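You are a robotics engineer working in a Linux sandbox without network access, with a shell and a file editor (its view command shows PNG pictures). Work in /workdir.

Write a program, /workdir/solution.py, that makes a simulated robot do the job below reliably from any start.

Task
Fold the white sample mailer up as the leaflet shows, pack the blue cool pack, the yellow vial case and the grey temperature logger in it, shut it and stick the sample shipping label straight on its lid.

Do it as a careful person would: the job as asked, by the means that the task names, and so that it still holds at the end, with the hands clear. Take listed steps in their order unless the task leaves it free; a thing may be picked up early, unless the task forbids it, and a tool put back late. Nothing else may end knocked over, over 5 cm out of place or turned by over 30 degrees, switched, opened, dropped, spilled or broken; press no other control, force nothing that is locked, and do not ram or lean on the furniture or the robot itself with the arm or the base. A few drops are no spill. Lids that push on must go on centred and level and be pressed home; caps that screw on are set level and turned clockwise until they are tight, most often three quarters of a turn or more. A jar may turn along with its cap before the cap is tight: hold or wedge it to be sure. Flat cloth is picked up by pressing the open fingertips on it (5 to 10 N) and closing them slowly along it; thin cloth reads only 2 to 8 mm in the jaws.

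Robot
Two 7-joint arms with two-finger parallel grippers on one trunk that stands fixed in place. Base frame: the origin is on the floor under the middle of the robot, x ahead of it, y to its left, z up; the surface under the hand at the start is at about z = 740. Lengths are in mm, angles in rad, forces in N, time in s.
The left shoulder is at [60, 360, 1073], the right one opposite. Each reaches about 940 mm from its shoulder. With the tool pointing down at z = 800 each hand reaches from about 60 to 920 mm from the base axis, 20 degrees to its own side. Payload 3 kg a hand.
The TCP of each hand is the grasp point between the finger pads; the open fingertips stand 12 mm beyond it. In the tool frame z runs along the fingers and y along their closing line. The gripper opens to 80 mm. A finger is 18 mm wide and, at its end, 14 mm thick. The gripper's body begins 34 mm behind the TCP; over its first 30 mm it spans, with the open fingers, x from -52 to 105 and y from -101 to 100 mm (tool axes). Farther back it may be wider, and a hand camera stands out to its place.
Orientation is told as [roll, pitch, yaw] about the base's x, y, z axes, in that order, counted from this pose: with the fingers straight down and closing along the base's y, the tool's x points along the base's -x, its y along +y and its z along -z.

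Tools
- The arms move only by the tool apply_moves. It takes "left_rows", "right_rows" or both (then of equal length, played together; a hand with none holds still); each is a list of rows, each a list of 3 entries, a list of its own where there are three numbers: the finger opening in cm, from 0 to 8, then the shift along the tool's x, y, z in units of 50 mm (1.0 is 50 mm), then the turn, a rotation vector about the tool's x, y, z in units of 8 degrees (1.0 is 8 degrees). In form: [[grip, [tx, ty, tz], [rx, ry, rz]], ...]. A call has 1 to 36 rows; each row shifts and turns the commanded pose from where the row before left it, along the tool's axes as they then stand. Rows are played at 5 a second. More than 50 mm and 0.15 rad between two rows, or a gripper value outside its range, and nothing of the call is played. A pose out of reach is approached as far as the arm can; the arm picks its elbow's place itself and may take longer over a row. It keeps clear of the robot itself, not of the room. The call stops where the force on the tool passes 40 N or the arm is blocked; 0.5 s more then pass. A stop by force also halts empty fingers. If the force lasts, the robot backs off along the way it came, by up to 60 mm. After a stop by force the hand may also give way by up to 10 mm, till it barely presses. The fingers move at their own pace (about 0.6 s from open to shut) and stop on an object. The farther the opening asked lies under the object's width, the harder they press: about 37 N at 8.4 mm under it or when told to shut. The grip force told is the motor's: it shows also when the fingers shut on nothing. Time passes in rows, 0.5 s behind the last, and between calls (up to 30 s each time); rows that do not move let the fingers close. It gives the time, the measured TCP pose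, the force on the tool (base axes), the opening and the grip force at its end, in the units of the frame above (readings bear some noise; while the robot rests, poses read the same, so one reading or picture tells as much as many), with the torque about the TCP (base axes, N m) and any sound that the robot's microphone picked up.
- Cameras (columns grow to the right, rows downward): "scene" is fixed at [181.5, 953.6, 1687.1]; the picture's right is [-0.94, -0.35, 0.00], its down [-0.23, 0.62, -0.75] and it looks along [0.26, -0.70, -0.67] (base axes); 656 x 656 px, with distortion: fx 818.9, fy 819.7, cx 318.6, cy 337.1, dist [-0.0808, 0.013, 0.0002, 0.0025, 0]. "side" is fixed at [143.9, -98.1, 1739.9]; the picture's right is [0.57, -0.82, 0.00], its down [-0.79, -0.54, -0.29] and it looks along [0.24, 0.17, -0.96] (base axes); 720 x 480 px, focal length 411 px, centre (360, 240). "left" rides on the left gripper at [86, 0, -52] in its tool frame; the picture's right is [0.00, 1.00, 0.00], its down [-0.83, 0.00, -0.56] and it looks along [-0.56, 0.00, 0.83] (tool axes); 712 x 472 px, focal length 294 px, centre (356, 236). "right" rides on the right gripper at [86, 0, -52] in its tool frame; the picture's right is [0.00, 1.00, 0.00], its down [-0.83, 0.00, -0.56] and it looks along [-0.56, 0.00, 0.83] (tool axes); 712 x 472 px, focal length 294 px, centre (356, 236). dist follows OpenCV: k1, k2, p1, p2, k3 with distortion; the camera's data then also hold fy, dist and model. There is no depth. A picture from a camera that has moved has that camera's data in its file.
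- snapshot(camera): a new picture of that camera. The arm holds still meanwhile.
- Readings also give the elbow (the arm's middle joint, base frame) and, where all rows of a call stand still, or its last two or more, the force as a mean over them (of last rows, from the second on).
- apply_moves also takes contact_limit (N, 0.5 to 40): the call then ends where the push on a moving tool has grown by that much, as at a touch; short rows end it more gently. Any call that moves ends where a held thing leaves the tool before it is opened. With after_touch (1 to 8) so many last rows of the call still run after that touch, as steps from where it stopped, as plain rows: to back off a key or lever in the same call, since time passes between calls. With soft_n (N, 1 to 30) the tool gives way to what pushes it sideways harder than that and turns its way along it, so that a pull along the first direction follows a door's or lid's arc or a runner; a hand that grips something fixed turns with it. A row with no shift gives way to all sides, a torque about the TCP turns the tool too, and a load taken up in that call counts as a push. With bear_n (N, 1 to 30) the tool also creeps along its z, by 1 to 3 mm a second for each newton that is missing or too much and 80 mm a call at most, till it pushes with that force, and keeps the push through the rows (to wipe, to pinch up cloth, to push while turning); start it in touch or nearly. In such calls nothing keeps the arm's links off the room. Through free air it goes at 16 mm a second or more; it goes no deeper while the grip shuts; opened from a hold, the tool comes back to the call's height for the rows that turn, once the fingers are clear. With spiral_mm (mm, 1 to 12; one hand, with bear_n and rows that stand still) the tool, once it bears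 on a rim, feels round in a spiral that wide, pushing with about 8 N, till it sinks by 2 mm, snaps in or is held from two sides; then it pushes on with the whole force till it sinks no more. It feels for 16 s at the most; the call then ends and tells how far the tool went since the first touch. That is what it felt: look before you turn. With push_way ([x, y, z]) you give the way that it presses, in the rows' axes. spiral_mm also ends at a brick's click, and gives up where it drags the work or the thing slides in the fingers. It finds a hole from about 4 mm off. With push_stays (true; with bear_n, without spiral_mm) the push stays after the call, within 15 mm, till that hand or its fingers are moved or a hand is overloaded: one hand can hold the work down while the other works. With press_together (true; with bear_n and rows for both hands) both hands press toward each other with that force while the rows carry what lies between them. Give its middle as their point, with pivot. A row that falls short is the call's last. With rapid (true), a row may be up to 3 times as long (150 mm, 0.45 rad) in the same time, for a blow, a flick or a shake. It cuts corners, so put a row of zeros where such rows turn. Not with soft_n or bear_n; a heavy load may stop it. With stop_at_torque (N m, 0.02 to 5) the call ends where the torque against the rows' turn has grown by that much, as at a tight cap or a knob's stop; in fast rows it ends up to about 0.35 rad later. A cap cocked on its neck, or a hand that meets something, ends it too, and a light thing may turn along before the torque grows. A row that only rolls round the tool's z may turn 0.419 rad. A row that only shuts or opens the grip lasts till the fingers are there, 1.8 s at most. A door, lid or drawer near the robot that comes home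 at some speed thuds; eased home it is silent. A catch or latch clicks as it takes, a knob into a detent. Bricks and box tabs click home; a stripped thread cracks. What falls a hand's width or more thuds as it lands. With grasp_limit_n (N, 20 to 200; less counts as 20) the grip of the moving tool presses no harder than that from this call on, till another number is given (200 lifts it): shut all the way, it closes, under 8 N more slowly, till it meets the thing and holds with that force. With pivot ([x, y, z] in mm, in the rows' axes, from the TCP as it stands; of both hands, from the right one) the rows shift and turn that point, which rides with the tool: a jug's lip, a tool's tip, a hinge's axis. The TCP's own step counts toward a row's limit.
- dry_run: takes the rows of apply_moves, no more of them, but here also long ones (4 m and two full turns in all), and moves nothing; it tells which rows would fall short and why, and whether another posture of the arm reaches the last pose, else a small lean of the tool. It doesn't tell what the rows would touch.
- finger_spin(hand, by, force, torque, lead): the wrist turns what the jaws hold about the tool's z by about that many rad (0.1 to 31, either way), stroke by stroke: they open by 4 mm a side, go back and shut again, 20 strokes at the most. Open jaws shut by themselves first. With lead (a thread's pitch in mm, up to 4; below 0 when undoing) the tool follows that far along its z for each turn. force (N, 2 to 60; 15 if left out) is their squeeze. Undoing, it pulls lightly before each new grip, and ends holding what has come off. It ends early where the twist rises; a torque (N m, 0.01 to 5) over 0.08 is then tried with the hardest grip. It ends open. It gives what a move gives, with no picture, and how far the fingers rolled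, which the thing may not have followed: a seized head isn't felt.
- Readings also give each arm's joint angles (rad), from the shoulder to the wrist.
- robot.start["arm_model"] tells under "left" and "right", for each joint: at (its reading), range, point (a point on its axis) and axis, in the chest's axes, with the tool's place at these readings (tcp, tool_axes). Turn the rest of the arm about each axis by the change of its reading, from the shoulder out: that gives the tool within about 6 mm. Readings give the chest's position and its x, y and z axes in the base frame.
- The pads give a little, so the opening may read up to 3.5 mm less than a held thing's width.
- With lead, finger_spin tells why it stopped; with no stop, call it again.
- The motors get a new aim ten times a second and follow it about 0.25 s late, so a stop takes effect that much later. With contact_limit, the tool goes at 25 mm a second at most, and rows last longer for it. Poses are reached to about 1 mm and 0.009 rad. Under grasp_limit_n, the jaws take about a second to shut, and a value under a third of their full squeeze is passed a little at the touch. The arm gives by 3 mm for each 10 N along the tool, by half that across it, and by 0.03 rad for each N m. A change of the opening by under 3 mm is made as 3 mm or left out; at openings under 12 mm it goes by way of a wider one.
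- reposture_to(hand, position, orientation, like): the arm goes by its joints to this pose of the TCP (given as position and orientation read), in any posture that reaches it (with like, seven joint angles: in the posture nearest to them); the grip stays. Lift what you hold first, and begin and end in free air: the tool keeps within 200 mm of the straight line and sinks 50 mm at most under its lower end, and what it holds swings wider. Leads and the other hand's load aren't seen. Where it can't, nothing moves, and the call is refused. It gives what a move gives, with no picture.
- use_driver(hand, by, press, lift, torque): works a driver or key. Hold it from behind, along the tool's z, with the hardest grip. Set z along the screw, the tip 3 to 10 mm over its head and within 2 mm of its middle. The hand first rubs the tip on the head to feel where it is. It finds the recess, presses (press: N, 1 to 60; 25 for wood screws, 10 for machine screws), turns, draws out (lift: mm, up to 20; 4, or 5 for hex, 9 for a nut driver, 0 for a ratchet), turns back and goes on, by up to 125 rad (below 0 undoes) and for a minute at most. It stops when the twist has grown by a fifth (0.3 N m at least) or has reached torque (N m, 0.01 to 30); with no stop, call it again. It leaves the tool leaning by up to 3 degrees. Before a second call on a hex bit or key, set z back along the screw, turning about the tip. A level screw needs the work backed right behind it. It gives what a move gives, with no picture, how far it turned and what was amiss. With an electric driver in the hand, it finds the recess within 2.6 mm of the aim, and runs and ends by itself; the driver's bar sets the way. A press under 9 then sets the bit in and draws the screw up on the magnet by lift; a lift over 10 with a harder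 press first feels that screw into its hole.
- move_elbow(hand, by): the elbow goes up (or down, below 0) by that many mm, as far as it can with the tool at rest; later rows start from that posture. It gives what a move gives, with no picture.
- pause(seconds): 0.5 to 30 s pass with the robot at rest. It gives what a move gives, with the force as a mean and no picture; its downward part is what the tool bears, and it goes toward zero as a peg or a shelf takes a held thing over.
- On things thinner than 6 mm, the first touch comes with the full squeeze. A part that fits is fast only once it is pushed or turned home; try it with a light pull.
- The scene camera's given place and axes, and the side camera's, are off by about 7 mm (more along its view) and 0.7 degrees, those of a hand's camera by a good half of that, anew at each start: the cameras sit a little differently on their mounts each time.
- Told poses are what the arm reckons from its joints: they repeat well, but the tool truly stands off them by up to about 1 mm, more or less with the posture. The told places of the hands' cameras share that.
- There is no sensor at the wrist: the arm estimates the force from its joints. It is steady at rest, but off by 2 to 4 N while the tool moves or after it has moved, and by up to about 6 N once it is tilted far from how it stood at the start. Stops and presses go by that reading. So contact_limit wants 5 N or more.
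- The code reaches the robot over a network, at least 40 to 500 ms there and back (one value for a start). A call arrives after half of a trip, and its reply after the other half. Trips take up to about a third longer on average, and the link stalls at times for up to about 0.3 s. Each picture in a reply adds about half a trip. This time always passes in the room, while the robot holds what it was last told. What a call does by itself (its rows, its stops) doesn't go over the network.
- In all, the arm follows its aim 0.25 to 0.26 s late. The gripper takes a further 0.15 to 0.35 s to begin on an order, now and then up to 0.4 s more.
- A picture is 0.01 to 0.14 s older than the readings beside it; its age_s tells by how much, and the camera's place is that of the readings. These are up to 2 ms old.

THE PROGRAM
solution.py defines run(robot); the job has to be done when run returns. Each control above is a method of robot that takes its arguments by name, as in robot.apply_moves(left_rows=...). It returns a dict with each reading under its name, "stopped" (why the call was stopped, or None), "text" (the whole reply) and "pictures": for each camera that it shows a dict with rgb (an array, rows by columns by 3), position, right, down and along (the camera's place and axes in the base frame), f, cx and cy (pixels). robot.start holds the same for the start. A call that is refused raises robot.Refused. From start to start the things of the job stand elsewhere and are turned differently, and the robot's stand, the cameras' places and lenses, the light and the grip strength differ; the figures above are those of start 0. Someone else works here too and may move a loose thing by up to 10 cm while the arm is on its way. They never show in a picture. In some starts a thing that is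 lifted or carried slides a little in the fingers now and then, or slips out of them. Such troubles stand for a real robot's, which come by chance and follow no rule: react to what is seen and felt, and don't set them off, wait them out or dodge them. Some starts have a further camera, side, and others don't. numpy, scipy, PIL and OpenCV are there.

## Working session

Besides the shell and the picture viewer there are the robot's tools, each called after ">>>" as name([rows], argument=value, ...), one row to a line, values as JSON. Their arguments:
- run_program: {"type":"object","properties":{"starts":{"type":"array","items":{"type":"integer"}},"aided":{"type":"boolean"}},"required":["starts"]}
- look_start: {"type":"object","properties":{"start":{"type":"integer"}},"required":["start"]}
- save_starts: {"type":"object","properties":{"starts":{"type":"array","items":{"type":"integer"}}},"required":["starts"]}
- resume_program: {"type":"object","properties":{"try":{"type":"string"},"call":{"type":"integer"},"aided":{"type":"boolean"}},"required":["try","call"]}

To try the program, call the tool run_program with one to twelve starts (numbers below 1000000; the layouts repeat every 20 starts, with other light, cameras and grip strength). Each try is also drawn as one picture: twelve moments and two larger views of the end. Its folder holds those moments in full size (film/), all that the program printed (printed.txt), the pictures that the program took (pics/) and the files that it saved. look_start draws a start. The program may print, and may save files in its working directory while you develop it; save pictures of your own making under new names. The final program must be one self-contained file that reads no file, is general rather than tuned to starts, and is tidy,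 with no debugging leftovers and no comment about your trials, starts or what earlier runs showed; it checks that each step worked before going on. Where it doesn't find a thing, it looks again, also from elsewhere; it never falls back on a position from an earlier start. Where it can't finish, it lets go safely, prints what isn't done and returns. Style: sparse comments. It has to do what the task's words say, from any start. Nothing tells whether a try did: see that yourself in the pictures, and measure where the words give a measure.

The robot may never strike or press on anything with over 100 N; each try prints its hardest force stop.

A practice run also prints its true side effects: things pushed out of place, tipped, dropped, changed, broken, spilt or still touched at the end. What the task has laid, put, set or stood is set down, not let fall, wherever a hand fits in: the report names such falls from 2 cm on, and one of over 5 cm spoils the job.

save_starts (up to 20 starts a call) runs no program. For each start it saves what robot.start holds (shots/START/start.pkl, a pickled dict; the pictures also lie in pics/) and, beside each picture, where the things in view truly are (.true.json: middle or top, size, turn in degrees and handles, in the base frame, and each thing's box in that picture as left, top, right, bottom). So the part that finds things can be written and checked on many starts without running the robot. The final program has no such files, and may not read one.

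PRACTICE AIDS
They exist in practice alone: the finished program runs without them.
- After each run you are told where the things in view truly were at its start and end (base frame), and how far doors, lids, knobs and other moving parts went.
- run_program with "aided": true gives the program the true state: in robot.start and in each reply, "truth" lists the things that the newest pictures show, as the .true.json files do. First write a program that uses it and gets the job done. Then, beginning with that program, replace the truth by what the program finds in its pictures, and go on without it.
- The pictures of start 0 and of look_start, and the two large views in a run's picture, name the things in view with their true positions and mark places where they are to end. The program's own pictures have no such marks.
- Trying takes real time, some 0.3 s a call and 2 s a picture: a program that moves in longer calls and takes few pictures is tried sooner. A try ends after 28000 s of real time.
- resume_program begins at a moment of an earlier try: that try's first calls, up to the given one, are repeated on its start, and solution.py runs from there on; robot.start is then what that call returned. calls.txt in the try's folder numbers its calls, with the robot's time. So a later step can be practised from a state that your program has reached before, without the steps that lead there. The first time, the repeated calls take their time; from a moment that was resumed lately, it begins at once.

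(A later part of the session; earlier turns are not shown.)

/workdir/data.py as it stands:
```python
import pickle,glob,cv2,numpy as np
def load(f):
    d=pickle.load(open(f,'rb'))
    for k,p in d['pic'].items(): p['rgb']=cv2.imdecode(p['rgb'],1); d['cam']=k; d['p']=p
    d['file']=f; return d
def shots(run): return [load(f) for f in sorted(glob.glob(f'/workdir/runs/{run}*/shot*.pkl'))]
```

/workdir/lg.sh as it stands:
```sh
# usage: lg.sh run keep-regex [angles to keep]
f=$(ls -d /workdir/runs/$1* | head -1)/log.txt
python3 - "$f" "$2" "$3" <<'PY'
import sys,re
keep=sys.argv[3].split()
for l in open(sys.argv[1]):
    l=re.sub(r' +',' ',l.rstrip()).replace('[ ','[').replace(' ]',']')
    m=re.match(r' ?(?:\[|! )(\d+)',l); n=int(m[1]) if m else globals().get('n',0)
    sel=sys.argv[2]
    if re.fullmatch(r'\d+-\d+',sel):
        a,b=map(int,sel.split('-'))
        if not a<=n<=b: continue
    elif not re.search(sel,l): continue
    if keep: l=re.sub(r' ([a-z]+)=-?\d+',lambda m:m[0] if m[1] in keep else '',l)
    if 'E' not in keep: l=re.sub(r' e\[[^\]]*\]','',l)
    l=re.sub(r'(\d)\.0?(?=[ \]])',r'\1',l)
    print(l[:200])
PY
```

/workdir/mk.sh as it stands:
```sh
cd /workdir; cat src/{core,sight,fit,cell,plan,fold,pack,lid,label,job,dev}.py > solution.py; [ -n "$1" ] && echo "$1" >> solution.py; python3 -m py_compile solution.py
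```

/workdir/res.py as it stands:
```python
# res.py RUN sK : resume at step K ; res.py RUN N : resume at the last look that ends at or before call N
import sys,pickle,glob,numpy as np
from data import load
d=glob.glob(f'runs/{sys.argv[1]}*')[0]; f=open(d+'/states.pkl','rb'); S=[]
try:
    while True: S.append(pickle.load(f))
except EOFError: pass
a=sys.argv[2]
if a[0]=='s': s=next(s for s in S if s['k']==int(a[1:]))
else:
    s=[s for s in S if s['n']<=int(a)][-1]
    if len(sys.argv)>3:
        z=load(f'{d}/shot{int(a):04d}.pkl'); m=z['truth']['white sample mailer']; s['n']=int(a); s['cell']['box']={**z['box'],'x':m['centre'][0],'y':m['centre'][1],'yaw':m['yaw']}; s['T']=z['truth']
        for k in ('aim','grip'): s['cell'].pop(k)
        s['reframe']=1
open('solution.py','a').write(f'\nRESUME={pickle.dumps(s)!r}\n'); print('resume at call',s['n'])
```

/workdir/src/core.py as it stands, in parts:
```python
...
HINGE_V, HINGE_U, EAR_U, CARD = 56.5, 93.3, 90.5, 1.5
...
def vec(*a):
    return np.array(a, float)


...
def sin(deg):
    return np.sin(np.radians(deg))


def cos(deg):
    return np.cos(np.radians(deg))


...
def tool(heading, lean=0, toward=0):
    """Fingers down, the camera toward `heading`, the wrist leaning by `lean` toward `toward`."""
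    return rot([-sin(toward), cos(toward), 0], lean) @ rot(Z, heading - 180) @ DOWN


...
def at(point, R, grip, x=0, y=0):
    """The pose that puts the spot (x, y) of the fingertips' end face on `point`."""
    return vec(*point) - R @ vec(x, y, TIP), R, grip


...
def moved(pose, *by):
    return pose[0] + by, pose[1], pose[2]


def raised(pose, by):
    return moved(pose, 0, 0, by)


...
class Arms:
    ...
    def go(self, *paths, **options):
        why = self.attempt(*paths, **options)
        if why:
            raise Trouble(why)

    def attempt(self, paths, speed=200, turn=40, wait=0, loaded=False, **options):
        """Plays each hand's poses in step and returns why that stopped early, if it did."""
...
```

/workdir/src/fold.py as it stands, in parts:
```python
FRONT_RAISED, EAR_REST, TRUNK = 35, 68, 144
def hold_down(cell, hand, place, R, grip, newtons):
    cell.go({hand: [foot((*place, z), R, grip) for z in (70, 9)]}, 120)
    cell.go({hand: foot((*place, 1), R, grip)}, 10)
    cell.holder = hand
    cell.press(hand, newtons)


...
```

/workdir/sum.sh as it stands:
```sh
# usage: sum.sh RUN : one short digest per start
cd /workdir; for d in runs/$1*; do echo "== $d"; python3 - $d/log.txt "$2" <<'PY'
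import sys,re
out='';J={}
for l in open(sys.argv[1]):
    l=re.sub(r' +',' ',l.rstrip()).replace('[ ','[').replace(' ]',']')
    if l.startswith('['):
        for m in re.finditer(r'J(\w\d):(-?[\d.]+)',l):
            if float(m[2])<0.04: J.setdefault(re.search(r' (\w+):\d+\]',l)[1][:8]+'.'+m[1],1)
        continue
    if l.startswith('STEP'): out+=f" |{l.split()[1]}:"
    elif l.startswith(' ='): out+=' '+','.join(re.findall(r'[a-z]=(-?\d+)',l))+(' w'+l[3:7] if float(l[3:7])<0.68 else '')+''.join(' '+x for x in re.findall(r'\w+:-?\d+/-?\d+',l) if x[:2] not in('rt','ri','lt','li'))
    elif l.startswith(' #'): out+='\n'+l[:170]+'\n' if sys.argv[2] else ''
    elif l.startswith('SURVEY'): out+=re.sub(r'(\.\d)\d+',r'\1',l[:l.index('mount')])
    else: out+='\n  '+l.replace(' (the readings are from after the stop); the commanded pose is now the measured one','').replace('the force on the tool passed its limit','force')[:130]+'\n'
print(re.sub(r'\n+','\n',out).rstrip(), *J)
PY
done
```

>>> run_program(starts=[27,32,22,28], aided=true)

```text
start 27: the program ran to its end; ended at 428 s after 304 calls; force stops 4, the hardest at 40 N; side effects: none; picture: runs/068_start27/film.png
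truly, at the start (base frame, mm): white sample mailer middle [423.0, -65.0, 741.0], turned -65.0 degrees; blue cool pack middle [331.0, 261.0, 748.0], turned 144.0 degrees; white sample mailer inside top [427.0, -63.0, 743.0], turned -65.0 degrees; yellow vial case middle [623.0, 226.0, 749.0], turned -119.0 degrees; grey temperature logger middle [459.0, -360.0, 748.0], turned 135.0 degrees; sample shipping label middle [585.0, -297.0, 815.0], turned -121.0 degrees; white sample mailer left lid wing middle [533.0, 102.0, 741.0], turned to 0.0 degrees (shut 90.0, open 0.0); white sample mailer left back ear middle [450.0, 75.0, 741.0], turned to 0.0 degrees (shut 90.0, open 0.0); white sample mailer tuck flap middle [649.0, 42.0, 741.0], turned to -0.0 degrees (shut 90.0, open 0.0); white sample mailer lid middle [576.0, 8.0, 741.0], turned to -0.0 degrees (shut 90.0, open 0.0); label feeder middle [622.0, -319.0, 777.0], turned -121.0 degrees; white sample mailer back wall middle [501.0, -28.0, 741.0], turned to -0.0 degrees (shut 90.0, open 0.0); mailer leaflet middle [794.0, -6.0, 873.0], turned -91.0 degrees; white sample mailer right inner wall middle [503.0, -233.0, 741.0], turned to 0.0 degrees (shut 90.0, open 0.0); white sample mailer left outer wall middle [371.0, 46.0, 741.0], turned to -0.0 degrees (shut 90.0, open 0.0); white sample mailer left wall top middle [357.0, 75.0, 741.0], turned to 0.0 degrees (shut 90.0, open 0.0)
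truly, at the end (base frame, mm): white sample mailer middle [354.0, 39.0, 742.0], turned -88.0 degrees; blue cool pack middle [315.0, 340.0, 748.0], turned 144.0 degrees; white sample mailer inside top [358.0, 40.0, 743.0], turned -88.0 degrees; yellow vial case middle [616.0, 360.0, 749.0], turned -119.0 degrees; grey temperature logger middle [436.0, -341.0, 748.0], turned 135.0 degrees; sample shipping label middle [585.0, -297.0, 815.0], turned -121.0 degrees; white sample mailer left back ear middle [433.0, 158.0, 742.0], turned to 0.0 degrees (shut 90.0, open 0.0); white sample mailer right back ear middle [443.0, -72.0, 742.0], turned to 0.1 degrees (shut 90.0, open 0.0); white sample mailer right wall top middle [360.0, -115.0, 742.0], turned to -0.0 degrees (shut 90.0, open 0.0); white sample mailer left outer wall middle [349.0, 162.0, 742.0], turned to 0.0 degrees (shut 90.0, open 0.0); white sample mailer left wall top middle [347.0, 194.0, 742.0], turned to 0.0 degrees (shut 90.0, open 0.0); white sample mailer right outer wall middle [359.0, -83.0, 742.0], turned to 0.2 degrees (shut 90.0, open 0.0); white sample mailer right inner wall middle [361.0, -147.0, 742.0], turned to -0.0 degrees (shut 90.0, open 0.0); white sample mailer left inner wall middle [346.0, 226.0, 742.0], turned to 0.0 degrees (shut 90.0, open 0.0); white sample mailer left lid wing middle [520.0, 150.0, 742.0], turned to 0.0 degrees (shut 90.0, open 0.0); white sample mailer right lid wing middle [528.0, -57.0, 742.0], turned to 0.0 degrees (shut 90.0, open 0.0)
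truly, parts that move: white sample mailer left lid wing turns from 90 (shut) to 0 (open) degrees: 0 at the start, 0 to 0.1 on the way, 0 at the end; white sample mailer left back ear turns from 90 (shut) to 0 (open) degrees: 0 at the start, 0 to 0.1 on the way, 0 at the end; white sample mailer tuck flap turns from 90 (shut) to 0 (open) degrees: -0 at the start, -0 to -0 on the way, -0 at the end; white sample mailer lid turns from 90 (shut) to 0 (open) degrees: -0 at the start, -0 to 0.1 on the way, 0.1 at the end; white sample mailer back wall turns from 90 (shut) to 0 (open) degrees: -0 at the start, -0 to 1 on the way, -0 at the end; white sample mailer right inner wall turns from 90 (shut) to 0 (open) degrees: 0 at the start, 0 to 0 on the way, -0 at the end; white sample mailer left outer wall turns from 90 (shut) to 0 (open) degrees: -0 at the start, -0 to 0.2 on the way, 0 at the end; white sample mailer left wall top turns from 90 (shut) to 0 (open) degrees: 0 at the start, 0 to 0 on the way, 0 at the end
GIVEUP folding the front wall folding the front wall failed 4 times

start 32: the program ran to its end; ended at 610 s after 270 calls; force stops 0; side effects: none; picture: runs/068_start32/film.png
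truly, at the start (base frame, mm): white sample mailer middle [388.0, -9.0, 741.0], turned -87.0 degrees; blue cool pack middle [393.0, 365.0, 748.0], turned -131.0 degrees; white sample mailer inside top [392.0, -9.0, 743.0], turned -87.0 degrees; yellow vial case middle [517.0, 300.0, 749.0], turned 43.0 degrees; grey temperature logger middle [356.0, -286.0, 748.0], turned -38.0 degrees; sample shipping label middle [507.0, -257.0, 815.0], turned -81.0 degrees; label feeder middle [549.0, -250.0, 777.0], turned -81.0 degrees; white sample mailer right lid wing middle [563.0, -104.0, 741.0], turned to 0.0 degrees (shut 90.0, open 0.0); white sample mailer right back ear middle [478.0, -120.0, 741.0], turned to 0.0 degrees (shut 90.0, open 0.0); white sample mailer left lid wing middle [553.0, 102.0, 741.0], turned to 0.0 degrees (shut 90.0, open 0.0); mailer leaflet middle [791.0, 142.0, 873.0], turned -92.0 degrees; white sample mailer left back ear middle [466.0, 110.0, 741.0], turned to 0.0 degrees (shut 90.0, open 0.0); white sample mailer right inner wall middle [397.0, -195.0, 741.0], turned to 0.0 degrees (shut 90.0, open 0.0); white sample mailer right wall top middle [395.0, -164.0, 741.0], turned to 0.0 degrees (shut 90.0, open 0.0); white sample mailer right outer wall middle [394.0, -131.0, 741.0], turned to -0.0 degrees (shut 90.0, open 0.0); white sample mailer left inner wall middle [379.0, 177.0, 741.0], turned to 0.0 degrees (shut 90.0, open 0.0)
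truly, at the end (base frame, mm): white sample mailer middle [438.0, 157.0, 741.0], turned -90.0 degrees; blue cool pack middle [396.0, 479.0, 748.0], turned -131.0 degrees; white sample mailer inside top [442.0, 157.0, 743.0], turned -90.0 degrees; yellow vial case middle [617.0, 440.0, 749.0], turned 43.0 degrees; grey temperature logger middle [356.0, -286.0, 748.0], turned -38.0 degrees; sample shipping label middle [507.0, -257.0, 815.0], turned -81.0 degrees; white sample mailer left lid wing middle [530.0, 260.0, 850.0], turned to 1.4 degrees (shut 90.0, open 0.0); white sample mailer right lid wing middle [531.0, 53.0, 850.0], turned to 0.0 degrees (shut 90.0, open 0.0); white sample mailer left front ear middle [397.0, 257.0, 774.0], turned to 64.6 degrees (shut 90.0, open 0.0); white sample mailer right front ear middle [375.0, 42.0, 768.0], turned to 0.0 degrees (shut 90.0, open 0.0); white sample mailer left back ear middle [480.0, 248.0, 776.0], turned to 85.8 degrees (shut 90.0, open 0.0); white sample mailer tuck flap middle [555.0, 157.0, 925.0], turned to -0.0 degrees (shut 90.0, open 0.0); white sample mailer right back ear middle [504.0, 42.0, 768.0], turned to -1.4 degrees (shut 90.0, open 0.0); white sample mailer lid middle [530.0, 157.0, 849.0], turned to 0.5 degrees (shut 90.0, open 0.0); white sample mailer right wall top middle [438.0, 2.0, 742.0], turned to -0.2 degrees (shut 90.0, open 0.0); white sample mailer left wall top middle [439.0, 312.0, 742.0], turned to 0.1 degrees (shut 90.0, open 0.0)
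truly, parts that move: white sample mailer right lid wing turns from 90 (shut) to 0 (open) degrees: 0 at the start, 0 to 0 on the way, 0 at the end; white sample mailer right back ear turns from 90 (shut) to 0 (open) degrees: 0 at the start, -1.5 to 0 on the way, -1.4 at the end; white sample mailer left lid wing turns from 90 (shut) to 0 (open) degrees: 0 at the start, 0 to 5.4 on the way, 1.4 at the end; white sample mailer left back ear turns from 90 (shut) to 0 (open) degrees: 0 at the start, -1.5 to 145.9 on the way, 85.8 at the end; white sample mailer right inner wall turns from 90 (shut) to 0 (open) degrees: 0 at the start, 0 to 0.2 on the way, 0.2 at the end; white sample mailer right wall top turns from 90 (shut) to 0 (open) degrees: 0 at the start, -0.2 to 0 on the way, -0.2 at the end; white sample mailer right outer wall turns from 90 (shut) to 0 (open) degrees: -0 at the start, -0 to 0.4 on the way, 0.3 at the end; white sample mailer left inner wall turns from 90 (shut) to 0 (open) degrees: 0 at the start, 0 to 0.1 on the way, 0.1 at the end
GIVEUP folding the left ears folding the left ears failed 4 times

start 22: the program ran to its end; ended at 1136 s after 547 calls; force stops 1, the hardest at 40 N; side effects: none; picture: runs/068_start22/film.png
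truly, at the start (base frame, mm): white sample mailer middle [470.0, 37.0, 741.0], turned -108.0 degrees; blue cool pack middle [681.0, 200.0, 748.0], turned -9.0 degrees; white sample mailer inside top [473.0, 36.0, 743.0], turned -108.0 degrees; yellow vial case middle [581.0, 329.0, 749.0], turned -15.0 degrees; grey temperature logger middle [475.0, -452.0, 748.0], turned -126.0 degrees; sample shipping label middle [591.0, -346.0, 815.0], turned -115.0 degrees; label feeder middle [630.0, -364.0, 777.0], turned -115.0 degrees; white sample mailer left inner wall middle [527.0, 215.0, 741.0], turned to 0.0 degrees (shut 90.0, open 0.0); white sample mailer left wall top middle [517.0, 185.0, 741.0], turned to 0.0 degrees (shut 90.0, open 0.0); white sample mailer left outer wall middle [507.0, 154.0, 741.0], turned to -0.0 degrees (shut 90.0, open 0.0); white sample mailer left back ear middle [585.0, 121.0, 741.0], turned to 0.0 degrees (shut 90.0, open 0.0); white sample mailer left front ear middle [424.0, 172.0, 741.0], turned to -0.0 degrees (shut 90.0, open 0.0); white sample mailer left lid wing middle [663.0, 84.0, 741.0], turned to 0.0 degrees (shut 90.0, open 0.0); white sample mailer back wall middle [551.0, 11.0, 741.0], turned to -0.0 degrees (shut 90.0, open 0.0); white sample mailer right lid wing middle [600.0, -113.0, 741.0], turned to 0.0 degrees (shut 90.0, open 0.0); white sample mailer front wall middle [388.0, 63.0, 741.0], turned to 0.0 degrees (shut 90.0, open 0.0)
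truly, at the end (base frame, mm): white sample mailer middle [509.0, 34.0, 741.0], turned -90.0 degrees; blue cool pack middle [511.0, 79.0, 751.0], turned -2.0 degrees; white sample mailer inside top [513.0, 34.0, 743.0], turned -90.0 degrees; yellow vial case middle [507.0, -12.0, 752.0], turned 0.0 degrees; grey temperature logger middle [507.0, 30.0, 751.0], turned -180.0 degrees; sample shipping label middle [504.0, 15.0, 799.0], turned -90.0 degrees; white sample mailer left wall top middle [509.0, 124.0, 800.0], turned to 89.0 degrees (shut 90.0, open 0.0); white sample mailer right wall top middle [509.0, -56.0, 800.0], turned to 89.2 degrees (shut 90.0, open 0.0); white sample mailer left lid wing middle [510.0, 112.0, 776.0], turned to 99.6 degrees (shut 90.0, open 0.0); white sample mailer left outer wall middle [509.0, 127.0, 771.0], turned to 89.5 degrees (shut 90.0, open 0.0); white sample mailer left front ear middle [477.0, 124.0, 769.0], turned to 89.5 degrees (shut 90.0, open 0.0); white sample mailer left inner wall middle [509.0, 120.0, 771.0], turned to 90.3 degrees (shut 90.0, open 0.0); white sample mailer right lid wing middle [510.0, -47.0, 776.0], turned to 94.6 degrees (shut 90.0, open 0.0); white sample mailer right outer wall middle [509.0, -60.0, 771.0], turned to 89.5 degrees (shut 90.0, open 0.0); white sample mailer right front ear middle [477.0, -56.0, 769.0], turned to 89.5 degrees (shut 90.0, open 0.0); white sample mailer right inner wall middle [509.0, -53.0, 771.0], turned to 90.1 degrees (shut 90.0, open 0.0)
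truly, parts that move: white sample mailer left inner wall turns from 90 (shut) to 0 (open) degrees: 0 at the start, 0 to 110 on the way, 90.3 at the end; white sample mailer left wall top turns from 90 (shut) to 0 (open) degrees: 0 at the start, 0 to 98.6 on the way, 89 at the end; white sample mailer left outer wall turns from 90 (shut) to 0 (open) degrees: -0 at the start, -0 to 90.4 on the way, 89.5 at the end; white sample mailer left back ear turns from 90 (shut) to 0 (open) degrees: 0 at the start, -1.7 to 145.8 on the way, 89.5 at the end; white sample mailer left front ear turns from 90 (shut) to 0 (open) degrees: -0 at the start, -0 to 147.5 on the way, 89.5 at the end; white sample mailer left lid wing turns from 90 (shut) to 0 (open) degrees: 0 at the start, 0 to 172 on the way, 99.6 at the end; white sample mailer back wall turns from 90 (shut) to 0 (open) degrees: -0 at the start, -0.1 to 91.3 on the way, 90.9 at the end; white sample mailer right lid wing turns from 90 (shut) to 0 (open) degrees: 0 at the start, 0 to 159.2 on the way, 94.6 at the end
DONE

start 28: the program ran to its end; ended at 1208 s after 549 calls; force stops 1, the hardest at 40 N; side effects: none; picture: runs/068_start28/film.png
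truly, at the start (base frame, mm): white sample mailer middle [559.0, -40.0, 741.0], turned -116.0 degrees; blue cool pack middle [605.0, 255.0, 748.0], turned 138.0 degrees; white sample mailer inside top [563.0, -41.0, 743.0], turned -116.0 degrees; yellow vial case middle [743.0, 270.0, 749.0], turned -115.0 degrees; grey temperature logger middle [578.0, -400.0, 748.0], turned -96.0 degrees; sample shipping label middle [683.0, -377.0, 815.0], turned -75.0 degrees; white sample mailer right inner wall middle [479.0, -208.0, 741.0], turned to 0.0 degrees (shut 90.0, open 0.0); white sample mailer right wall top middle [492.0, -180.0, 741.0], turned to 0.0 degrees (shut 90.0, open 0.0); white sample mailer left inner wall middle [640.0, 129.0, 741.0], turned to 0.0 degrees (shut 90.0, open 0.0); white sample mailer right outer wall middle [506.0, -150.0, 741.0], turned to -0.0 degrees (shut 90.0, open 0.0); white sample mailer left wall top middle [626.0, 100.0, 741.0], turned to 0.0 degrees (shut 90.0, open 0.0); white sample mailer left outer wall middle [612.0, 71.0, 741.0], turned to -0.0 degrees (shut 90.0, open 0.0); white sample mailer left front ear middle [533.0, 100.0, 741.0], turned to -0.0 degrees (shut 90.0, open 0.0); white sample mailer right front ear middle [434.0, -107.0, 741.0], turned to -0.0 degrees (shut 90.0, open 0.0); white sample mailer right back ear middle [586.0, -180.0, 741.0], turned to 0.0 degrees (shut 90.0, open 0.0); white sample mailer left back ear middle [685.0, 28.0, 741.0], turned to 0.0 degrees (shut 90.0, open 0.0)
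truly, at the end (base frame, mm): white sample mailer middle [501.0, 10.0, 741.0], turned -89.0 degrees; white sample mailer inside top [505.0, 10.0, 743.0], turned -89.0 degrees; grey temperature logger middle [499.0, 9.0, 751.0], turned -179.0 degrees; sample shipping label middle [493.0, -8.0, 799.0], turned -90.0 degrees; white sample mailer left wall top middle [500.0, 100.0, 800.0], turned to 89.3 degrees (shut 90.0, open 0.0); white sample mailer right wall top middle [503.0, -81.0, 800.0], turned to 88.8 degrees (shut 90.0, open 0.0); white sample mailer right lid wing middle [504.0, -71.0, 776.0], turned to 92.7 degrees (shut 90.0, open 0.0); white sample mailer left lid wing middle [500.0, 88.0, 776.0], turned to 99.8 degrees (shut 90.0, open 0.0); white sample mailer left outer wall middle [500.0, 103.0, 771.0], turned to 89.5 degrees (shut 90.0, open 0.0); white sample mailer right outer wall middle [503.0, -84.0, 771.0], turned to 89.5 degrees (shut 90.0, open 0.0); white sample mailer left front ear middle [468.0, 99.0, 769.0], turned to 89.5 degrees (shut 90.0, open 0.0); white sample mailer right front ear middle [471.0, -81.0, 769.0], turned to 89.5 degrees (shut 90.0, open 0.0); white sample mailer left inner wall middle [500.0, 96.0, 771.0], turned to 90.0 degrees (shut 90.0, open 0.0); white sample mailer right inner wall middle [503.0, -77.0, 771.0], turned to 90.5 degrees (shut 90.0, open 0.0); white sample mailer right back ear middle [534.0, -80.0, 769.0], turned to 89.5 degrees (shut 90.0, open 0.0); white sample mailer left back ear middle [531.0, 100.0, 769.0], turned to 89.5 degrees (shut 90.0, open 0.0)
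truly, parts that move: white sample mailer right inner wall turns from 90 (shut) to 0 (open) degrees: 0 at the start, 0 to 106.1 on the way, 90.5 at the end; white sample mailer right wall top turns from 90 (shut) to 0 (open) degrees: 0 at the start, -0.2 to 98.6 on the way, 88.8 at the end; white sample mailer left inner wall turns from 90 (shut) to 0 (open) degrees: 0 at the start, 0 to 104.4 on the way, 90 at the end; white sample mailer right outer wall turns from 90 (shut) to 0 (open) degrees: -0 at the start, -0 to 90.5 on the way, 89.5 at the end; white sample mailer left wall top turns from 90 (shut) to 0 (open) degrees: 0 at the start, 0 to 99 on the way, 89.3 at the end; white sample mailer left outer wall turns from 90 (shut) to 0 (open) degrees: -0 at the start, -0 to 90.4 on the way, 89.5 at the end; white sample mailer left front ear turns from 90 (shut) to 0 (open) degrees: -0 at the start, -0 to 149.7 on the way, 89.5 at the end; white sample mailer right front ear turns from 90 (shut) to 0 (open) degrees: -0 at the start, -0 to 146.5 on the way, 89.5 at the end
DONE
```

```bash
cd /workdir; bash sum.sh 068
```

```text
== runs/068_start22
 |-1:SURVEY 349.8 [468.7 37.5 252.2] start [442.9 0. -90.] home [512.9 40. -90.]  |0: |1:  
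   ! 58 stopped in row 5 (left hand): force at 40 N
  folding the front wall: stopped in row 5 (left hand): force at 40 N
 22  75 |2: 76,38 |3: 78,1 |4:
   ! 182 right hand OOR: row 6 (row 6: joint 6, 7 at its end (1 is at the shoulder); short by 9.0 mm and 0.052 rad)
   ! 185 right hand OOR: row 1 (row 1: joint 6, 7 at its end (1 is at the shoulder); short by 32.0 mm and 0.0 rad)
 76 76,73,87,87 |5: 76,73,86,87 |6: 29 |7:
   ! 262 heard: click, click
 90,90,89,89,88 lfe:88/78 |8: 22 |9:
   ! 296 stopped in row 7 (left hand): the held thing left the tool; the commanded pose is now the measured one
   ! 301 heard: click, click
 91,89,89,90,89 |10:  |11:
   ! 341 heard: thud / stopped in row 5 (left hand): the held thing left the tool; the commanded pose is now the measured one
  packing the vial case: the item slipped out of the fingers
 
  packing the vial case: the fingers missed the vial case
   |12:  |13: 2,96 |14: 0,99,52 |15:
   ink 0.00
   ink 0.00
   ink 0.00
   ink 0.00
 92,88 |16:
   ink 0.34
   ink 0.24
   ink 0.31
   ink 0.23
   ink 0.23
   ink 0.21
 92 |17:
   ink 0.28
   ink 0.23
 92
  DONE __init__.r1 lift_bac.r6 release.r6 release.r1 carry.r1 both_sid.r6
== runs/068_start27
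 |-1:SURVEY 251.9 [424. -64. -64.6] start [345. 40. -90.] home [465. 75. -90.]  |0:
   ! 51 stopped in row 2 (right hand): the force on the tool changed by as much as was asked; the commanded pose now lies on the row
 |1:  
   ! 76 stopped in row 7 (left hand): force at 40 N
  folding the front wall: stopped in row 7 (left hand): force at 40 N
 2 
   ! 138 stopped in row 7 (left hand): force at 40 N
  folding the front wall: stopped in row 7 (left hand): force at 40 N
 3 
   ! 200 stopped in row 5 (left hand): force at 40 N
  folding the front wall: stopped in row 5 (left hand): force at 40 N
 3 
   ! 261 stopped in row 7 (left hand): force at 40 N
  folding the front wall: stopped in row 7 (left hand): force at 40 N
 2
  GIVEUP folding the front wall folding the front wall failed 4 times back_out.r4
== runs/068_start28
 |-1:SURVEY 400.1 [558.3 -39. 244.6] start [493.2 0. -90.] home [503.2 15. -90.]  |0: |1: 
   ! 63 stopped in row 14 (right hand): force at 40 N
   fit reach 14 worth 0.21 [495.8 0.4 265.3]
   fit reach 154 worth 0.86 [496.2 -0.5 246.9]
   70 |2: 70,38 |3: 78,1 |4:
   ! 163 right hand OOR: row 1 (row 1: joint 1, 6 at its end (1 is at the shoulder); short by 11.0 mm and 0.035 rad)
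  moving the mailer: out of reach
   ! 166 right hand OOR: row 1 (row 1: joint 1, 6 at its end (1 is at the shoulder); short by 7.0 mm and 0.017 rad)
 68 68,73,85,89 |5:
   ! 203 left hand OOR: row 2 (row 2: joint 1, 6 at its end (1 is at the shoulder); short by 6.0 mm and 0.0 rad)
  folding the right ears: out of reach
   ! 206 left hand OOR: row 1 (row 1: joint 1, 6 at its end (1 is at the shoulder); short by 9.0 mm and 0.0 rad)
 68,73,-2,1 68,72,88,87 |6: 27 |7: 67
   ! 272 stopped in row 6 (right hand): the held thing left the tool; the commanded pose is now the measured one
   ! 277 heard: click, click
 88,89,89,89,88 |8: 26 |9:
   ! 313 stopped in row 8 (left hand): the held thing left the tool; the commanded pose is now the measured one
   ! 317 heard: click, click
 91,89,89,90,88 |10:  |11:  |12:  |13: 2,97 |14: 1,99,51 |15:
   ink 0.00
   ink 0.00
   ink 0.00
   ink 0.00
 92,88 |16:
   ink 0.36
   ink 0.27
   ink 0.35
   ink 0.34
   ink 0.34
   ink 0.43
 106 |17:
   ink 0.31
   ink 0.43
 106
  DONE __init__.r1 lift_bac.r6 release.r1 carry.r1 back_out.r1 retreat.r1 __init__.l1 back_out.l6 retreat.l6 press_la.r1
== runs/068_start32
 |-1:SURVEY 252.0 [388.3 -8.7 272.7] start [345. 65. -90.] home [445. 160. -90.]  |0: |1:   76 |2: 76,37 |3: 77,2 |4:
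   ! 118 right hand OOR: row 1 (row 1: joint 1 at its end (1 is at the shoulder); short by 22.0 mm and 0.0 rad)
  moving the mailer: out of reach
   ! 121 right hand OOR: row 1 (row 1: joint 1 at its end (1 is at the shoulder); short by 11.0 mm and 0.0 rad)
 75 75
   ! 151 left hand OOR: row 9 (row 9: the arm would meet the robot's body; short by 5.0 mm and 0.052 rad)
  folding the left ears: out of reach
   ! 152 left hand OOR: row 1 (row 1: the arm would meet the robot's body; short by 11.0 mm and 0.052 rad)
   ! 166 right hand OOR: row 6 (row 6: joint 5, 6 at its end (1 is at the shoulder); short by 15.0 mm and 0.07 rad)
   ! 169 right hand OOR: row 1 (row 1: joint 5, 6 at its end (1 is at the shoulder); short by 35.0 mm and 0.0 rad)
 76,73,87,1
   ! 184 left hand OOR: row 17 (row 17: the arm would meet the other arm; short by 5.0 mm and 0.0 rad)
  folding the left ears: out of reach
   ! 185 left hand OOR: row 1 (row 1: the arm would meet the other arm; short by 7.0 mm and 0.0 rad)
   ! 199 right hand OOR: row 6 (row 6: joint 5, 6 at its end (1 is at the shoulder); short by 15.0 mm and 0.07 rad)
   ! 202 right hand OOR: row 1 (row 1: joint 5, 6 at its end (1 is at the shoulder); short by 35.0 mm and 0.0 rad)
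 76,72,87,66
   ! 214 left hand OOR: row 17 (row 17: the arm would meet the other arm; short by 5.0 mm and 0.0 rad)
  folding the left ears: out of reach
   ! 215 left hand OOR: row 1 (row 1: the arm would meet the other arm; short by 7.0 mm and 0.0 rad)
   ! 229 right hand OOR: row 6 (row 6: joint 5, 6 at its end (1 is at the shoulder); short by 13.0 mm and 0.07 rad)
   ! 232 right hand OOR: row 1 (row 1: joint 5, 6 at its end (1 is at the shoulder); short by 35.0 mm and 0.0 rad)
 76,72,87,66
   ! 244 left hand OOR: row 17 (row 17: the arm would meet the other arm; short by 5.0 mm and 0.0 rad)
  folding the left ears: out of reach
   ! 245 left hand OOR: row 1 (row 1: the arm would meet the other arm; short by 9.0 mm and 0.0 rad)
   ! 259 right hand OOR: row 6 (row 6: joint 5, 6 at its end (1 is at the shoulder); short by 13.0 mm and 0.07 rad)
   ! 262 right hand OOR: row 1 (row 1: joint 5, 6 at its end (1 is at the shoulder); short by 35.0 mm and 0.0 rad)
 77,71,87,66
  GIVEUP folding the left ears folding the left ears failed 4 times hold_dow.r1 press.r1 fold_bac.r1 carry.l4 __init__.r1 back_out.l4 retreat.l4 back_out.r1 retreat.r1 fold_ear.l4 both_sid.r6 both_sid.r5
```

```bash
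cd /workdir; cat src/plan.py; sed -n '1,/^def crease_side/p' src/fold.py
```

```text
class Block(NamedTuple):
    middle: np.ndarray
    axes: np.ndarray
    half: np.ndarray


def block(place, *ranges, lean=0):
    low, high = vec(*ranges).T
    return Block(placed(rot(X, lean) @ (low + high) / 2, place), rot(Z, place[2]) @ rot(X, lean), (high - low) / 2)


def cloud(*boxes):
    return np.vstack([np.stack(np.meshgrid(*[span(a, b, 13) for a, b in ranges]), -1).reshape(-1, 3) for ranges in boxes])


def room(points, blocks):
    """The least distance from the points to the blocks, below zero if they overlap."""
    gaps = [np.abs((points - b.middle) @ b.axes) - b.half for b in blocks]
    return min((np.linalg.norm(np.maximum(d, 0), axis=1) + np.minimum(d.max(1), 0)).min() for d in gaps)


PALM = cloud(((-30, 30), (-101, 101), (-112, -34)), ((-52, -30), (-16, 16), (-79, -45)),
             ((30, 106), (-12, 12), (-80, -50)), ((-60, 60), (-60, 60), (-250, -112)))
BLANK = [((-217, 217), (-58, 58), (0, 3)), ((-143, 143), (-114, 217), (0, 3)), ((-78, 78), (217, 276), (0, 3))]
STANDING = ((-135, 135), (-60, 100), (0, 225))


def hand_room(pose, place, blocks):
    p, R, grip = pose
    fingers = cloud(*[((-9, 9), (s * grip / 2, s * (grip / 2 + 15)), (-34, TIP)) for s in (-1, 1)])
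    return room(placed(p + np.vstack([PALM, fingers]) @ R.T, place), blocks)


def fixtures(cell):
    feeder = spot(cell.feeder)
    return [block(feeder, (-60, 60), (-17, 102), (0, 76)), block(feeder, (-36, 36), (-41, 0), (70, 80)),
            block(spot(cell.leaflet), (-215, 215), (-3, 40), (0, 300), lean=-26.6)]


def loose(cell, but=None):
    return [block(spot(place), *ITEMS[name].ranges) for name, place in cell.places.items() if name != but]


def choose_places(cell):
    """Where the blank is to hang over the edge and where the box is to stand, with room for the hands beside the feeder."""
    feeder = placed(cloud(FEEDER.ranges, ((-35, 35), (-40, 0), (75, 75))), spot(cell.feeder))

    def beside(x, y, *sweeps):
        return next(p for p in ((x, b, -90) for b in count(y, 5)) if room(feeder, [block(p, *s, (0, 90)) for s in sweeps]) > 12)

    def unease(place):
        x, y, _ = place
        return max(0, 560 - np.hypot(x - 60, y - 360)) + max(0, np.hypot(x - 60, y + 360) - 660) + 0.1 * abs(x - near)

    near = cell.edge + 93
    cell.start = beside(near, 40 if near < 370 else 0, ((0, 303), (-60, 45)), ((0, 235), (-120, 280)))
    depths = np.arange(near, max(near, min(cell.leaflet['x'] - 230, 560)) + 1, 10)
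    cell.home = min((beside(x, -20, ((0, 372), (-42, 26)), ((0, 302), (-120, 230))) for x in depths), key=unease)


def route(cell):
    """The stages that slide the blank to its start: the notch that the right hand takes, and the places passed."""
    (x, y, yaw), stages, blocks = spot(cell.box), [], fixtures(cell)
    while True:
        turn, options = wrap(cell.start[2] - yaw), []
        for su, sv in ((1, 1), (1, -1), (-1, 1), (-1, -1)):
            skew = wrap(yaw + np.degrees(np.arctan2(-58.5 * sv, -143 * su)) - 90)
            part = np.clip(skew + turn, -70, 70) - skew
            if abs(skew) > 74:
                continue
            a, b = (max(cell.start[0], cell.edge + 22 + 154 * abs(sin(s))) for s in (skew, skew + part))
            places = [(x + (a - x) * t, y + (cell.start[1] - y) * t, yaw) for t in (0, 0.5)]
            places += [(a + (b - a) * t, cell.start[1], yaw + part * t) for t in span(0, 1, 8 / max(abs(part), 8))]
            cost, headings = 5 * abs(turn - part) + 0.2 * abs(skew), {}
            for hand, s in SIDE.items():
                def trouble(heading):
                    gap = min(hand_room(notch((s * su, s * sv), heading, 6, 0), place, blocks) for place in places[::2])
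                    return 10 * max(0, 20 - gap) + max(30, abs(wrap(yaw + part / 2 + heading - 180 - 30 * s)))
                headings[hand] = min((0, 90, 180, 270), key=trouble)
                cost += trouble(headings[hand])
            options.append((cost, (su, sv), headings, places))
        stages.append(min(options, key=lambda option: option[0])[1:])
        x, y, yaw = stages[-1][-1][-1]
        if abs(wrap(cell.start[2] - yaw)) < 1 or len(stages) > 3:
            return stages


def notch(corner, heading, out, z):
    """Shut fingers in the notch between an ear and a side wall, their lowest corner against the card."""
    su, sv = corner
    R = tool(heading, 12, np.degrees(np.arctan2(-sv, -su)))
    x, y, _ = np.sign(R.T @ vec(-su, -sv, 0))
    return at((su * (143 + out), sv * (58.5 + out), z), R, 0, 9 * x, 14 * y)


def slide_blank(cell):
    """Cages the flat blank between two opposite notches and slides it through one stage."""
    corner, headings, places = route(cell)[0]

    def cage(out, z):
        return {h: notch(s * vec(*corner), headings[h], out, z) for h, s in SIDE.items()}

    def shifted(pose, x, y, yaw):
        return turned(pose, 0 * Z, Z, yaw - cell.yaw, cell.local((x, y, TABLE)))

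    cell.go({h: [cage(25, 200)[h], cage(6, 110)[h]] for h in HANDS})
    for hand in HANDS:
        cell.glance(hand)
    cell.go(cage(6, 6), 120)
    cell.go(cage(6, -2.5), 6)
    cell.go(cage(0, -1.5), 10)
    cell.box.update(zip(PLACE, places[-1]))
    if not cell.attempt({h: [shifted(pose, *place) for place in places[1:]] for h, pose in cage(0, -1.5).items()}, 40, 12):
        cell.frame(*places[-1])
        cell.attempt(cage(5, 0), 20)
    cell.trails = {h: [] for h in HANDS}
    cell.go({h: raised(cell.pose(h), 150) for h in HANDS})


def work_area(cell):
    """What the blank and the fingers will sweep at the height of the items."""
    passed = [place for *_, places in route(cell) for place in places]
    return [block(cell.start, (-232, 232), (-120, 300), (0, 25)), block(cell.start, (0, 295), (-20, 20), (0, 25)),
            block(cell.home, (-240, 240), (-90, 120), (0, 25)),
            *[block(place, *ranges) for place in passed for ranges in BLANK + [((-185, 185), (-100, 100), (0, 25))]]]


FRONT_RAISED, EAR_REST, TRUNK = 35, 68, 144


def hold_down(cell, hand, place, R, grip, newtons):
    cell.go({hand: [foot((*place, z), R, grip) for z in (70, 9)]}, 120)
    cell.go({hand: foot((*place, 1), R, grip)}, 10)
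    cell.holder = hand
    cell.press(hand, newtons)


def wall_top(hand, out, z, grip, skew=0):
    """Fingers lying from the side over the top of that side's wall or ears."""
    return at((SIDE[hand] * (EAR_U + out), 0, z), sided(hand, 180 + skew, 80, skew), grip, x=-9)


class Pinch:
    """One hand's hold on the front wall."""

    def __init__(self, cell, hand, u=58, lean=27):
        self.cell, self.hand, self.rest = cell, hand, cell.box['front']
        cell.holder = hand
        self.grasp = vec(SIDE[hand] * u, -HINGE_V, 48), sided(hand, 0, lean, 0), 0
        around = self.pose(self.rest, 40)
        cell.go({hand: moved(around, 0, -10, 90)})
        cell.glance(hand)
        cell.go({hand: [raised(around, 35), around]}, 100)
        cell.go({hand: self.pose(self.rest)}, wait=3, grasp_limit_n=25)
        if cell.opening(hand) < 1.2:
            raise Trouble('the fingers missed the front wall')

    def pose(self, wall, grip=0):
        return gripping(turned(self.grasp, vec(0, -HINGE_V, CARD), X, 90 - wall), grip)

    def steady(self):
        self.cell.go({self.hand: [self.grasp, raised(self.grasp, -4)]}, 10, 15)

    def release(self):
        around = self.pose(self.rest, 30)
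        self.cell.go({self.hand: self.pose(self.rest)}, 20, 15)
        self.cell.go({self.hand: around}, wait=3)
        self.cell.go({self.hand: [raised(around, 32), moved(around, 0, -10, 100)]})
        self.cell.holder = None


def aside(hand, heading=0):
    return at((SIDE[hand] * 280, -20, 210), sided(hand, heading), 80)


def fold_front(cell):
    """Scoops up the front wall, which hangs over the bench's edge, with the fingers as flat as the trunk allows."""
    def under(v, z):
        return at((44, v, z), tool(90, 15, -90), 0, x=9)

    def pushing(a):
        rim = vec(44, -HINGE_V - 57 * cos(a) - CARD * sin(a), CARD + 57 * sin(a) - CARD * cos(a))
        lean = min(np.interp(a, (75, 139), (42, 46)), np.degrees(np.arcsin(min(1, (cell.origin[0] + rim[1] - TRUNK) / 222))))
        slope, depth = max(a, 90 - lean), np.interp(a, (90, 139), (22, 14))
        return at(rim + depth * vec(0, cos(slope), -sin(slope)), tool(90, lean, -90), 0, x=9)

    cell.go({'right': at((200, -60, 170), tool(90), 0), 'left': at((-170, 30, 170), tool(90), 80)})
    cell.glance('left')
    cell.go({'right': [moved(under(-125, 50), 106, 0, 0), under(-121, 30)]}, 100)
    if cell.box['front'] < FRONT_RAISED:
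        cell.go({'right': [under(-121, 10), under(-116, -14), under(-112, -27), raised(pushing(0), -8)]}, 100)
        hold_down(cell, 'left', (-25, -24), tool(90, 24, 90), 80, 19)
        cell.go({'right': [pushing(a) for a in (*span(0, 66, 11), 45, 25)]}, 25)
        cell.ease('left')
    else:
        cell.go({'right': moved(pushing(25), 0, -12, 0)}, 100)
    hold_down(cell, 'left', (-25, 10), tool(90, 22, 90), 80, 20)
    cell.go({'right': [pushing(a) for a in span(25, 139, 12)]}, 25)
    cell.robot.pause(seconds=9)
    cell.go({'right': [pushing(a) for a in (115, 95, 65)] + [moved(pushing(65), 110, -10, 60)]}, 60)
    cell.ease('left')


def lift_back(cell):
    """Breaks the back crease by lifting the base while the back wall is held flat."""
    R, place = tool(90, 23, 108), (-100, 97)
    cell.go({'left': [at((-170, 60, 170), tool(90), 0), foot((*place, 70), R, 0)], 'right': at((190, -40, 170), tool(0), 40)})
    pinch = Pinch(cell, 'right', 66)
    hold_down(cell, 'left', place, R, 0, 16)

    def lifted(*angles):
        return [moved(pinch.pose(pinch.rest + 0.7 * a), 0, 113 * (1 - cos(a)), 113 * sin(a)) for a in angles]

    cell.go({'right': lifted(10, 20, 30, 40, 50, 60, 70, 78, 86)}, 50)
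    cell.robot.pause(seconds=9)
    cell.go({'right': lifted(72, 60, 46)}, 50)
    held = cell.pose('left')
    cell.go({'left': [raised(held, 27), moved(held, -60, 10, 87), moved(held, -190, -20, 157)]}, 100)
    cell.holder = 'right'
    cell.go({'right': lifted(34, 22, 10, 0)}, 50)
    pinch.release()


def fold_back(cell):
    lean, u, start = 72, 101, cell.box['back'] - 5

    def pushing(a, out=0):
        r = np.interp(a, (35, 90), (132, 118))
        point = vec(-u - out, HINGE_V + r * cos(a), CARD + r * sin(a))
        return against(point, vec(0, sin(a), -cos(a)), tool(0, lean, 180), overlap=(131 - u) / sin(lean))

    cell.go({'left': at((-260, 60, 220), tool(-90), 0), 'right': foot((168, 0, 130), tool(0, 24, 0), 76)})
    cell.glance('right')
    hold_down(cell, 'right', (168, 0), tool(0, 24, 0), 76, 17)
    cell.go({'left': [raised(pushing(start, 50), 110), pushing(start, 35), pushing(start)]}, 150)
    cell.go({'left': [pushing(a) for a in span(start, 142, 14)[1:]]}, 50)
    cell.robot.pause(seconds=9)
    cell.go({'left': [pushing(a) for a in (120, 100, 80)] + [pushing(80, 50)]}, 80)
    cell.go({'left': at((-250, 20, 200), tool(-90), 40)})
    cell.ease('right')


def carry(cell, goal):
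    """Draws the mailer over the bench by its front wall."""
    cell.go({'left': aside('left')})
    pinch = Pinch(cell, 'right')
    cell.go({'right': raised(pinch.pose(pinch.rest), 2)}, 10)
    cell.frame(*goal)
    cell.box.update(zip(PLACE, goal))
    cell.go({'right': raised(pinch.pose(pinch.rest), 2)}, 60, 15)
    pinch.release()


def fold_ears(cell, hand):
    s = SIDE[hand]

    def back(a, out=0):
        turn = np.clip(a, 0, 90)
        R = sided(hand, -turn, np.interp(a, (35, 90), (25, 12)), -turn + np.interp(a, (60, 105), (0, 40)))
        point = vec(s * EAR_U, HINGE_V + 4, np.interp(a, (40, 90), (16, 28))) + (np.interp(a, (40, 90), (44, 38)) + out) * vec(s * cos(a), -sin(a), 0)
        return against(point, vec(s * sin(a), cos(a), 0), R, 80, finger=-vec(s * sin(turn), cos(turn), 0))

    def front(a):
        point = vec(s * (EAR_U + 37 * cos(a)), 37 * sin(a) - HINGE_V, 28)
        return against(point, vec(s * sin(a), -cos(a), 0), sided(hand, 0, 15, 0), 80, finger=Y)

    cell.go({hand: aside(hand)})
    pinch = Pinch(cell, OTHER[hand])
    pinch.steady()
    if cell.box[hand + ' back ear'] < EAR_REST:
        cell.go({hand: [raised(back(-15, 40), 110), back(-15, 35), back(-15)]}, 120)
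        cell.go({hand: [back(a) for a in range(0, 151, 15)]}, 40)
        cell.robot.pause(seconds=9)
        cell.go({hand: [back(a) for a in (130, 110, 90)] + [raised(back(80), 10), raised(back(80, 30), 60)]}, 60)
    if cell.box[hand + ' front ear'] < EAR_REST:
        cell.go({hand: [raised(front(-15), 70), front(-15)]}, 120)
        cell.go({hand: [front(a) for a in (*range(0, 136, 15), 145)]}, 40)
        cell.robot.pause(seconds=9)
        cell.go({hand: [front(a) for a in (125, 105, 85, 65)] + [raised(front(65), 110)]}, 80)
    cell.go({hand: aside(hand)})
    pinch.release()


def crease_side(cell, hand):
```

```bash
cd /workdir; ./lg.sh 068_start27 "66-77" "fw bw"; ./lg.sh 068_start22 "49-59" "fw bw"; ./lg.sh 068_start22 "100-122" "fw bw"
```

```text
[66 both_sides:714] l[-139 -21 212.5] F[0 0 -2] g80 r[139.2 -22.2 211.5] F[2 0 1] g80 | box [-1 -79 2] y0 t0
 = 0.87 [347.5 41.4 -89.7] err [0.4 -1.5] -0.3
[69 fold_front:953] l[-171.3 30.5 183.2] F[0 1 -1] g80 Jr4:0.04 r[199.9 -60.6 181.7] F[1 0 1] g0 | box [0.4 -1.5 2] y-0.3 t0
[71 fold_front:955] r[43.4 -132.6 39.6] F[2 -2 1] g0 | box [0.4 -1.5 2] y-0.3 t0
[72 fold_front:957] r[42.8 -118.1 -19.5] F[1 -1 0] g0 | box [0.4 -0.5 2] y-0.3 t0
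[73 hold_down:898] Jl1:0.08 l[-24.2 -18.9 23.4] F[0 0 -1] g80 | box [0.4 -0.5 2] y-0.3 t0
[74 hold_down:899] l[-24.2 -18.9 17.7] F[0 0 5] g80 | box [0.4 -0.5 1] y-0.3 t0
[75 press:279] l[-24.1 -18.8 17.4] F[-4 -4 19] g80 | box [0.4 -0.5 1] y-0.3 t0
 ! 76 stopped in row 7 (left hand): the force on the tool passed its limit at 40 N
[76 fold_front:959] r[43.2 -117.4 -0.7] F[4 -1 1] g0 | box [0.4 3.5 2] y0.7 t0 fw=3
folding the front wall: stopped in row 7 (left hand): the force on the tool passed its limit at 40 N (the readings are from after the stop); the commanded pose is now the measured one
[77 back_out:250] r[43.9 -114.9 5.5] F[3 -3 0] g0 | box [0.5 5.5 2] y1.7 t1 fw=8
[49 hold_down:898] l[-23.6 -18.6 24.4] F[0 -1 0] g80 | box [0.3 1.3 2] y0.1 t0
[50 hold_down:899] l[-23.9 -18.8 17.4] F[-1 0 3] g80 | box [0.3 1.3 1] y0.1 t0
[51 press:279] l[-23.9 -18.7 17.1] F[-4 -5 18] g80 | box [0.3 1.3 1] y0.1 t0
[52 fold_front:959] l[-22.7 -15.7 17.1] F[1 4 13] g80 r[43.3 -107.3 11.7] F[1 1 0] g0 | box [1.3 5.3 1] y1.1 t0 fw=24
[53 ease:282] l[-24.1 -19 35.3] F[1 0 -1] g80 | box [0.3 4.3 2] y1.1 t0 fw=24
[54 hold_down:898] l[-25 14 24.1] F[-1 1 -1] g80 | box [0.3 4.3 2] y1.1 t0 fw=24
[55 hold_down:899] l[-24.9 14.7 17.3] F[-2 1 3] g80 | box [0.3 4.3 1] y1.1 t0 fw=24
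[56 press:279] l[-24.9 14.7 17.1] F[-6 -4 15] g80 | box [0.3 4.3 1] y1.1 t0 fw=24
[57 press:279] l[-24.9 14.7 17] F[-8 -6 21] g80 | box [0.3 4.3 1] y1.1 t0 fw=24
 ! 58 stopped in row 5 (left hand): the force on the tool passed its limit at 40 N
[58 fold_front:964] r[43.9 -104.6 17.8] F[0 1 -2] g0 | box [1.2 6.3 2] y1.1 t0 fw=28
folding the front wall: stopped in row 5 (left hand): the force on the tool passed its limit at 40 N (the readings are from after the stop); the commanded pose is now the measured one
[59 back_out:250] r[43.8 -104.7 17.9] F[0 1 -2] g0 | box [1.3 5.3 2] y1.1 t0 fw=28
[100 back_out:250] l[-115.9 11.5 144.7] F[-1 0 -1] g80 | box [1.2 6.3 2] y1.1 t0 fw=24
[101 retreat:763] l[-115.9 11.8 199.1] F[0 0 -1] g80 | box [1.2 6.3 2] y1.1 t0 fw=24
[102 both_sides:714] l[-138.7 -21.3 210.1] F[-1 0 0] g80 r[137.8 -21.2 211.1] F[2 2 -1] g80 | box [1.2 6.3 2] y1.1 t0
 = 0.87 [449.6 -0.6 270.3] err [0.4 1.4] -0.3
[105 slide_blank:872] l[-160.9 70.9 124.2] F[0 1 -1] g0 r[159.5 -71.5 125.5] F[1 -1 0] g0 | box [0.4 1.4 2] y-0.3 t0
[108 slide_blank:875] l[-161.5 71.8 21.2] F[-2 -1 0] g0 r[161 -71.3 21.5] F[2 1 0] g0 | box [0.4 1.4 2] y-0.3 t0
[109 slide_blank:876] l[-160.8 71.1 14.9] F[-2 -1 3] g0 r[161.2 -70.7 15.2] F[2 -1 6] g0 | box [0.4 1.4 2] y-0.3 t0
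[110 slide_blank:877] l[-154.6 65.7 15] F[-2 1 2] g0 r[155.7 -65.2 15.1] F[4 -2 4] g0 | box [0.4 0.4 2] y-0.3 t0
[111 slide_blank:879] l[-155.6 60.1 15] F[-2 2 2] g0 r[154.2 -71.2 15.2] F[4 3 4] g0 | box [-0.7 -4.6 2] y-0.3 t0
[112 slide_blank:881] l[-160.3 70.1 15.8] F[-2 0 -2] g0 r[160.4 -70.3 15.2] F[0 0 1] g0 | box [-0 2.1 2] y0 t0
[113 slide_blank:883] l[-159.7 71 165.6] F[0 0 -2] g0 r[160 -69.7 165.7] F[1 1 0] g0 | box [-0 2.1 2] y0 t0
[114 both_sides:714] l[-138.3 -20.5 212.3] F[-1 1 0] g80 r[138.9 -20.8 212] F[1 1 0] g80 | box [-0 2.1 2] y0 t0
 = 0.86 [444.1 0.6 270.3] err [0.6 0.9] -0.3
[117 fold_front:953] l[-170 30.7 182.8] F[0 0 -1] g80 r[199.8 -59.1 182.9] F[1 2 0] g0 | box [0.6 0.9 2] y-0.3 t0
[119 fold_front:955] r[43.3 -131.9 39.2] F[1 1 -1] g0 | box [0.6 0.9 2] y-0.3 t0 fw=24
[120 fold_front:957] r[44.5 -112.9 -21.7] F[0 1 -1] g0 | box [0.6 0.9 2] y-0.3 t0 fw=24
[121 hold_down:898] l[-25 -18.5 24] F[1 0 0] g80 | box [0.6 0.9 2] y-0.3 t0 fw=24
[122 hold_down:899] l[-24.6 -18.5 17.3] F[0 0 3] g80 | box [0.6 0.9 1] y-0.3 t0 fw=24
```

```bash
cd /workdir; cat > x1.py <<'E'
_ff=fold_front
def fold_front(cell):
    def under(v, z):
        return at((44, v, z), tool(90, 15, -90), 0, x=9)
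    def pushing(a):
        rim = vec(44, -HINGE_V - 57 * cos(a) - CARD * sin(a), CARD + 57 * sin(a) - CARD * cos(a))
        lean = min(np.interp(a, (75, 139), (42, 46)), np.degrees(np.arcsin(min(1, (cell.origin[0] + rim[1] - TRUNK) / 222))))
        slope, depth = max(a, 90 - lean), np.interp(a, (90, 139), (22, 14))
        return at(rim + depth * vec(0, cos(slope), -sin(slope)), tool(90, lean, -90), 0, x=9)
    cell.go({'right': at((200, -60, 170), tool(90), 0), 'left': at((-170, 30, 170), tool(90), 80)})
    cell.go({'right': [moved(under(-125, 50), 106, 0, 0), under(-121, 30)]}, 100)
    cell.go({'right': [under(-121, 10), under(-116, -14), under(-112, -27), raised(pushing(0), -8)]}, 100)
    hold_down(cell, 'left', (-25, -24), tool(90, 24, 90), 80, 19)
    for a in range(0,70,4):
        if cell.attempt({'right': pushing(a)}, 25): break
        if a==16: cell.robot.snapshot(camera='right'); cell.robot.snapshot(camera='left')
    raise SystemExit
E
bash mk.sh "$(cat x1.py)"; python3 res.py 068_start27 68
```

```text
resume at call 68
```

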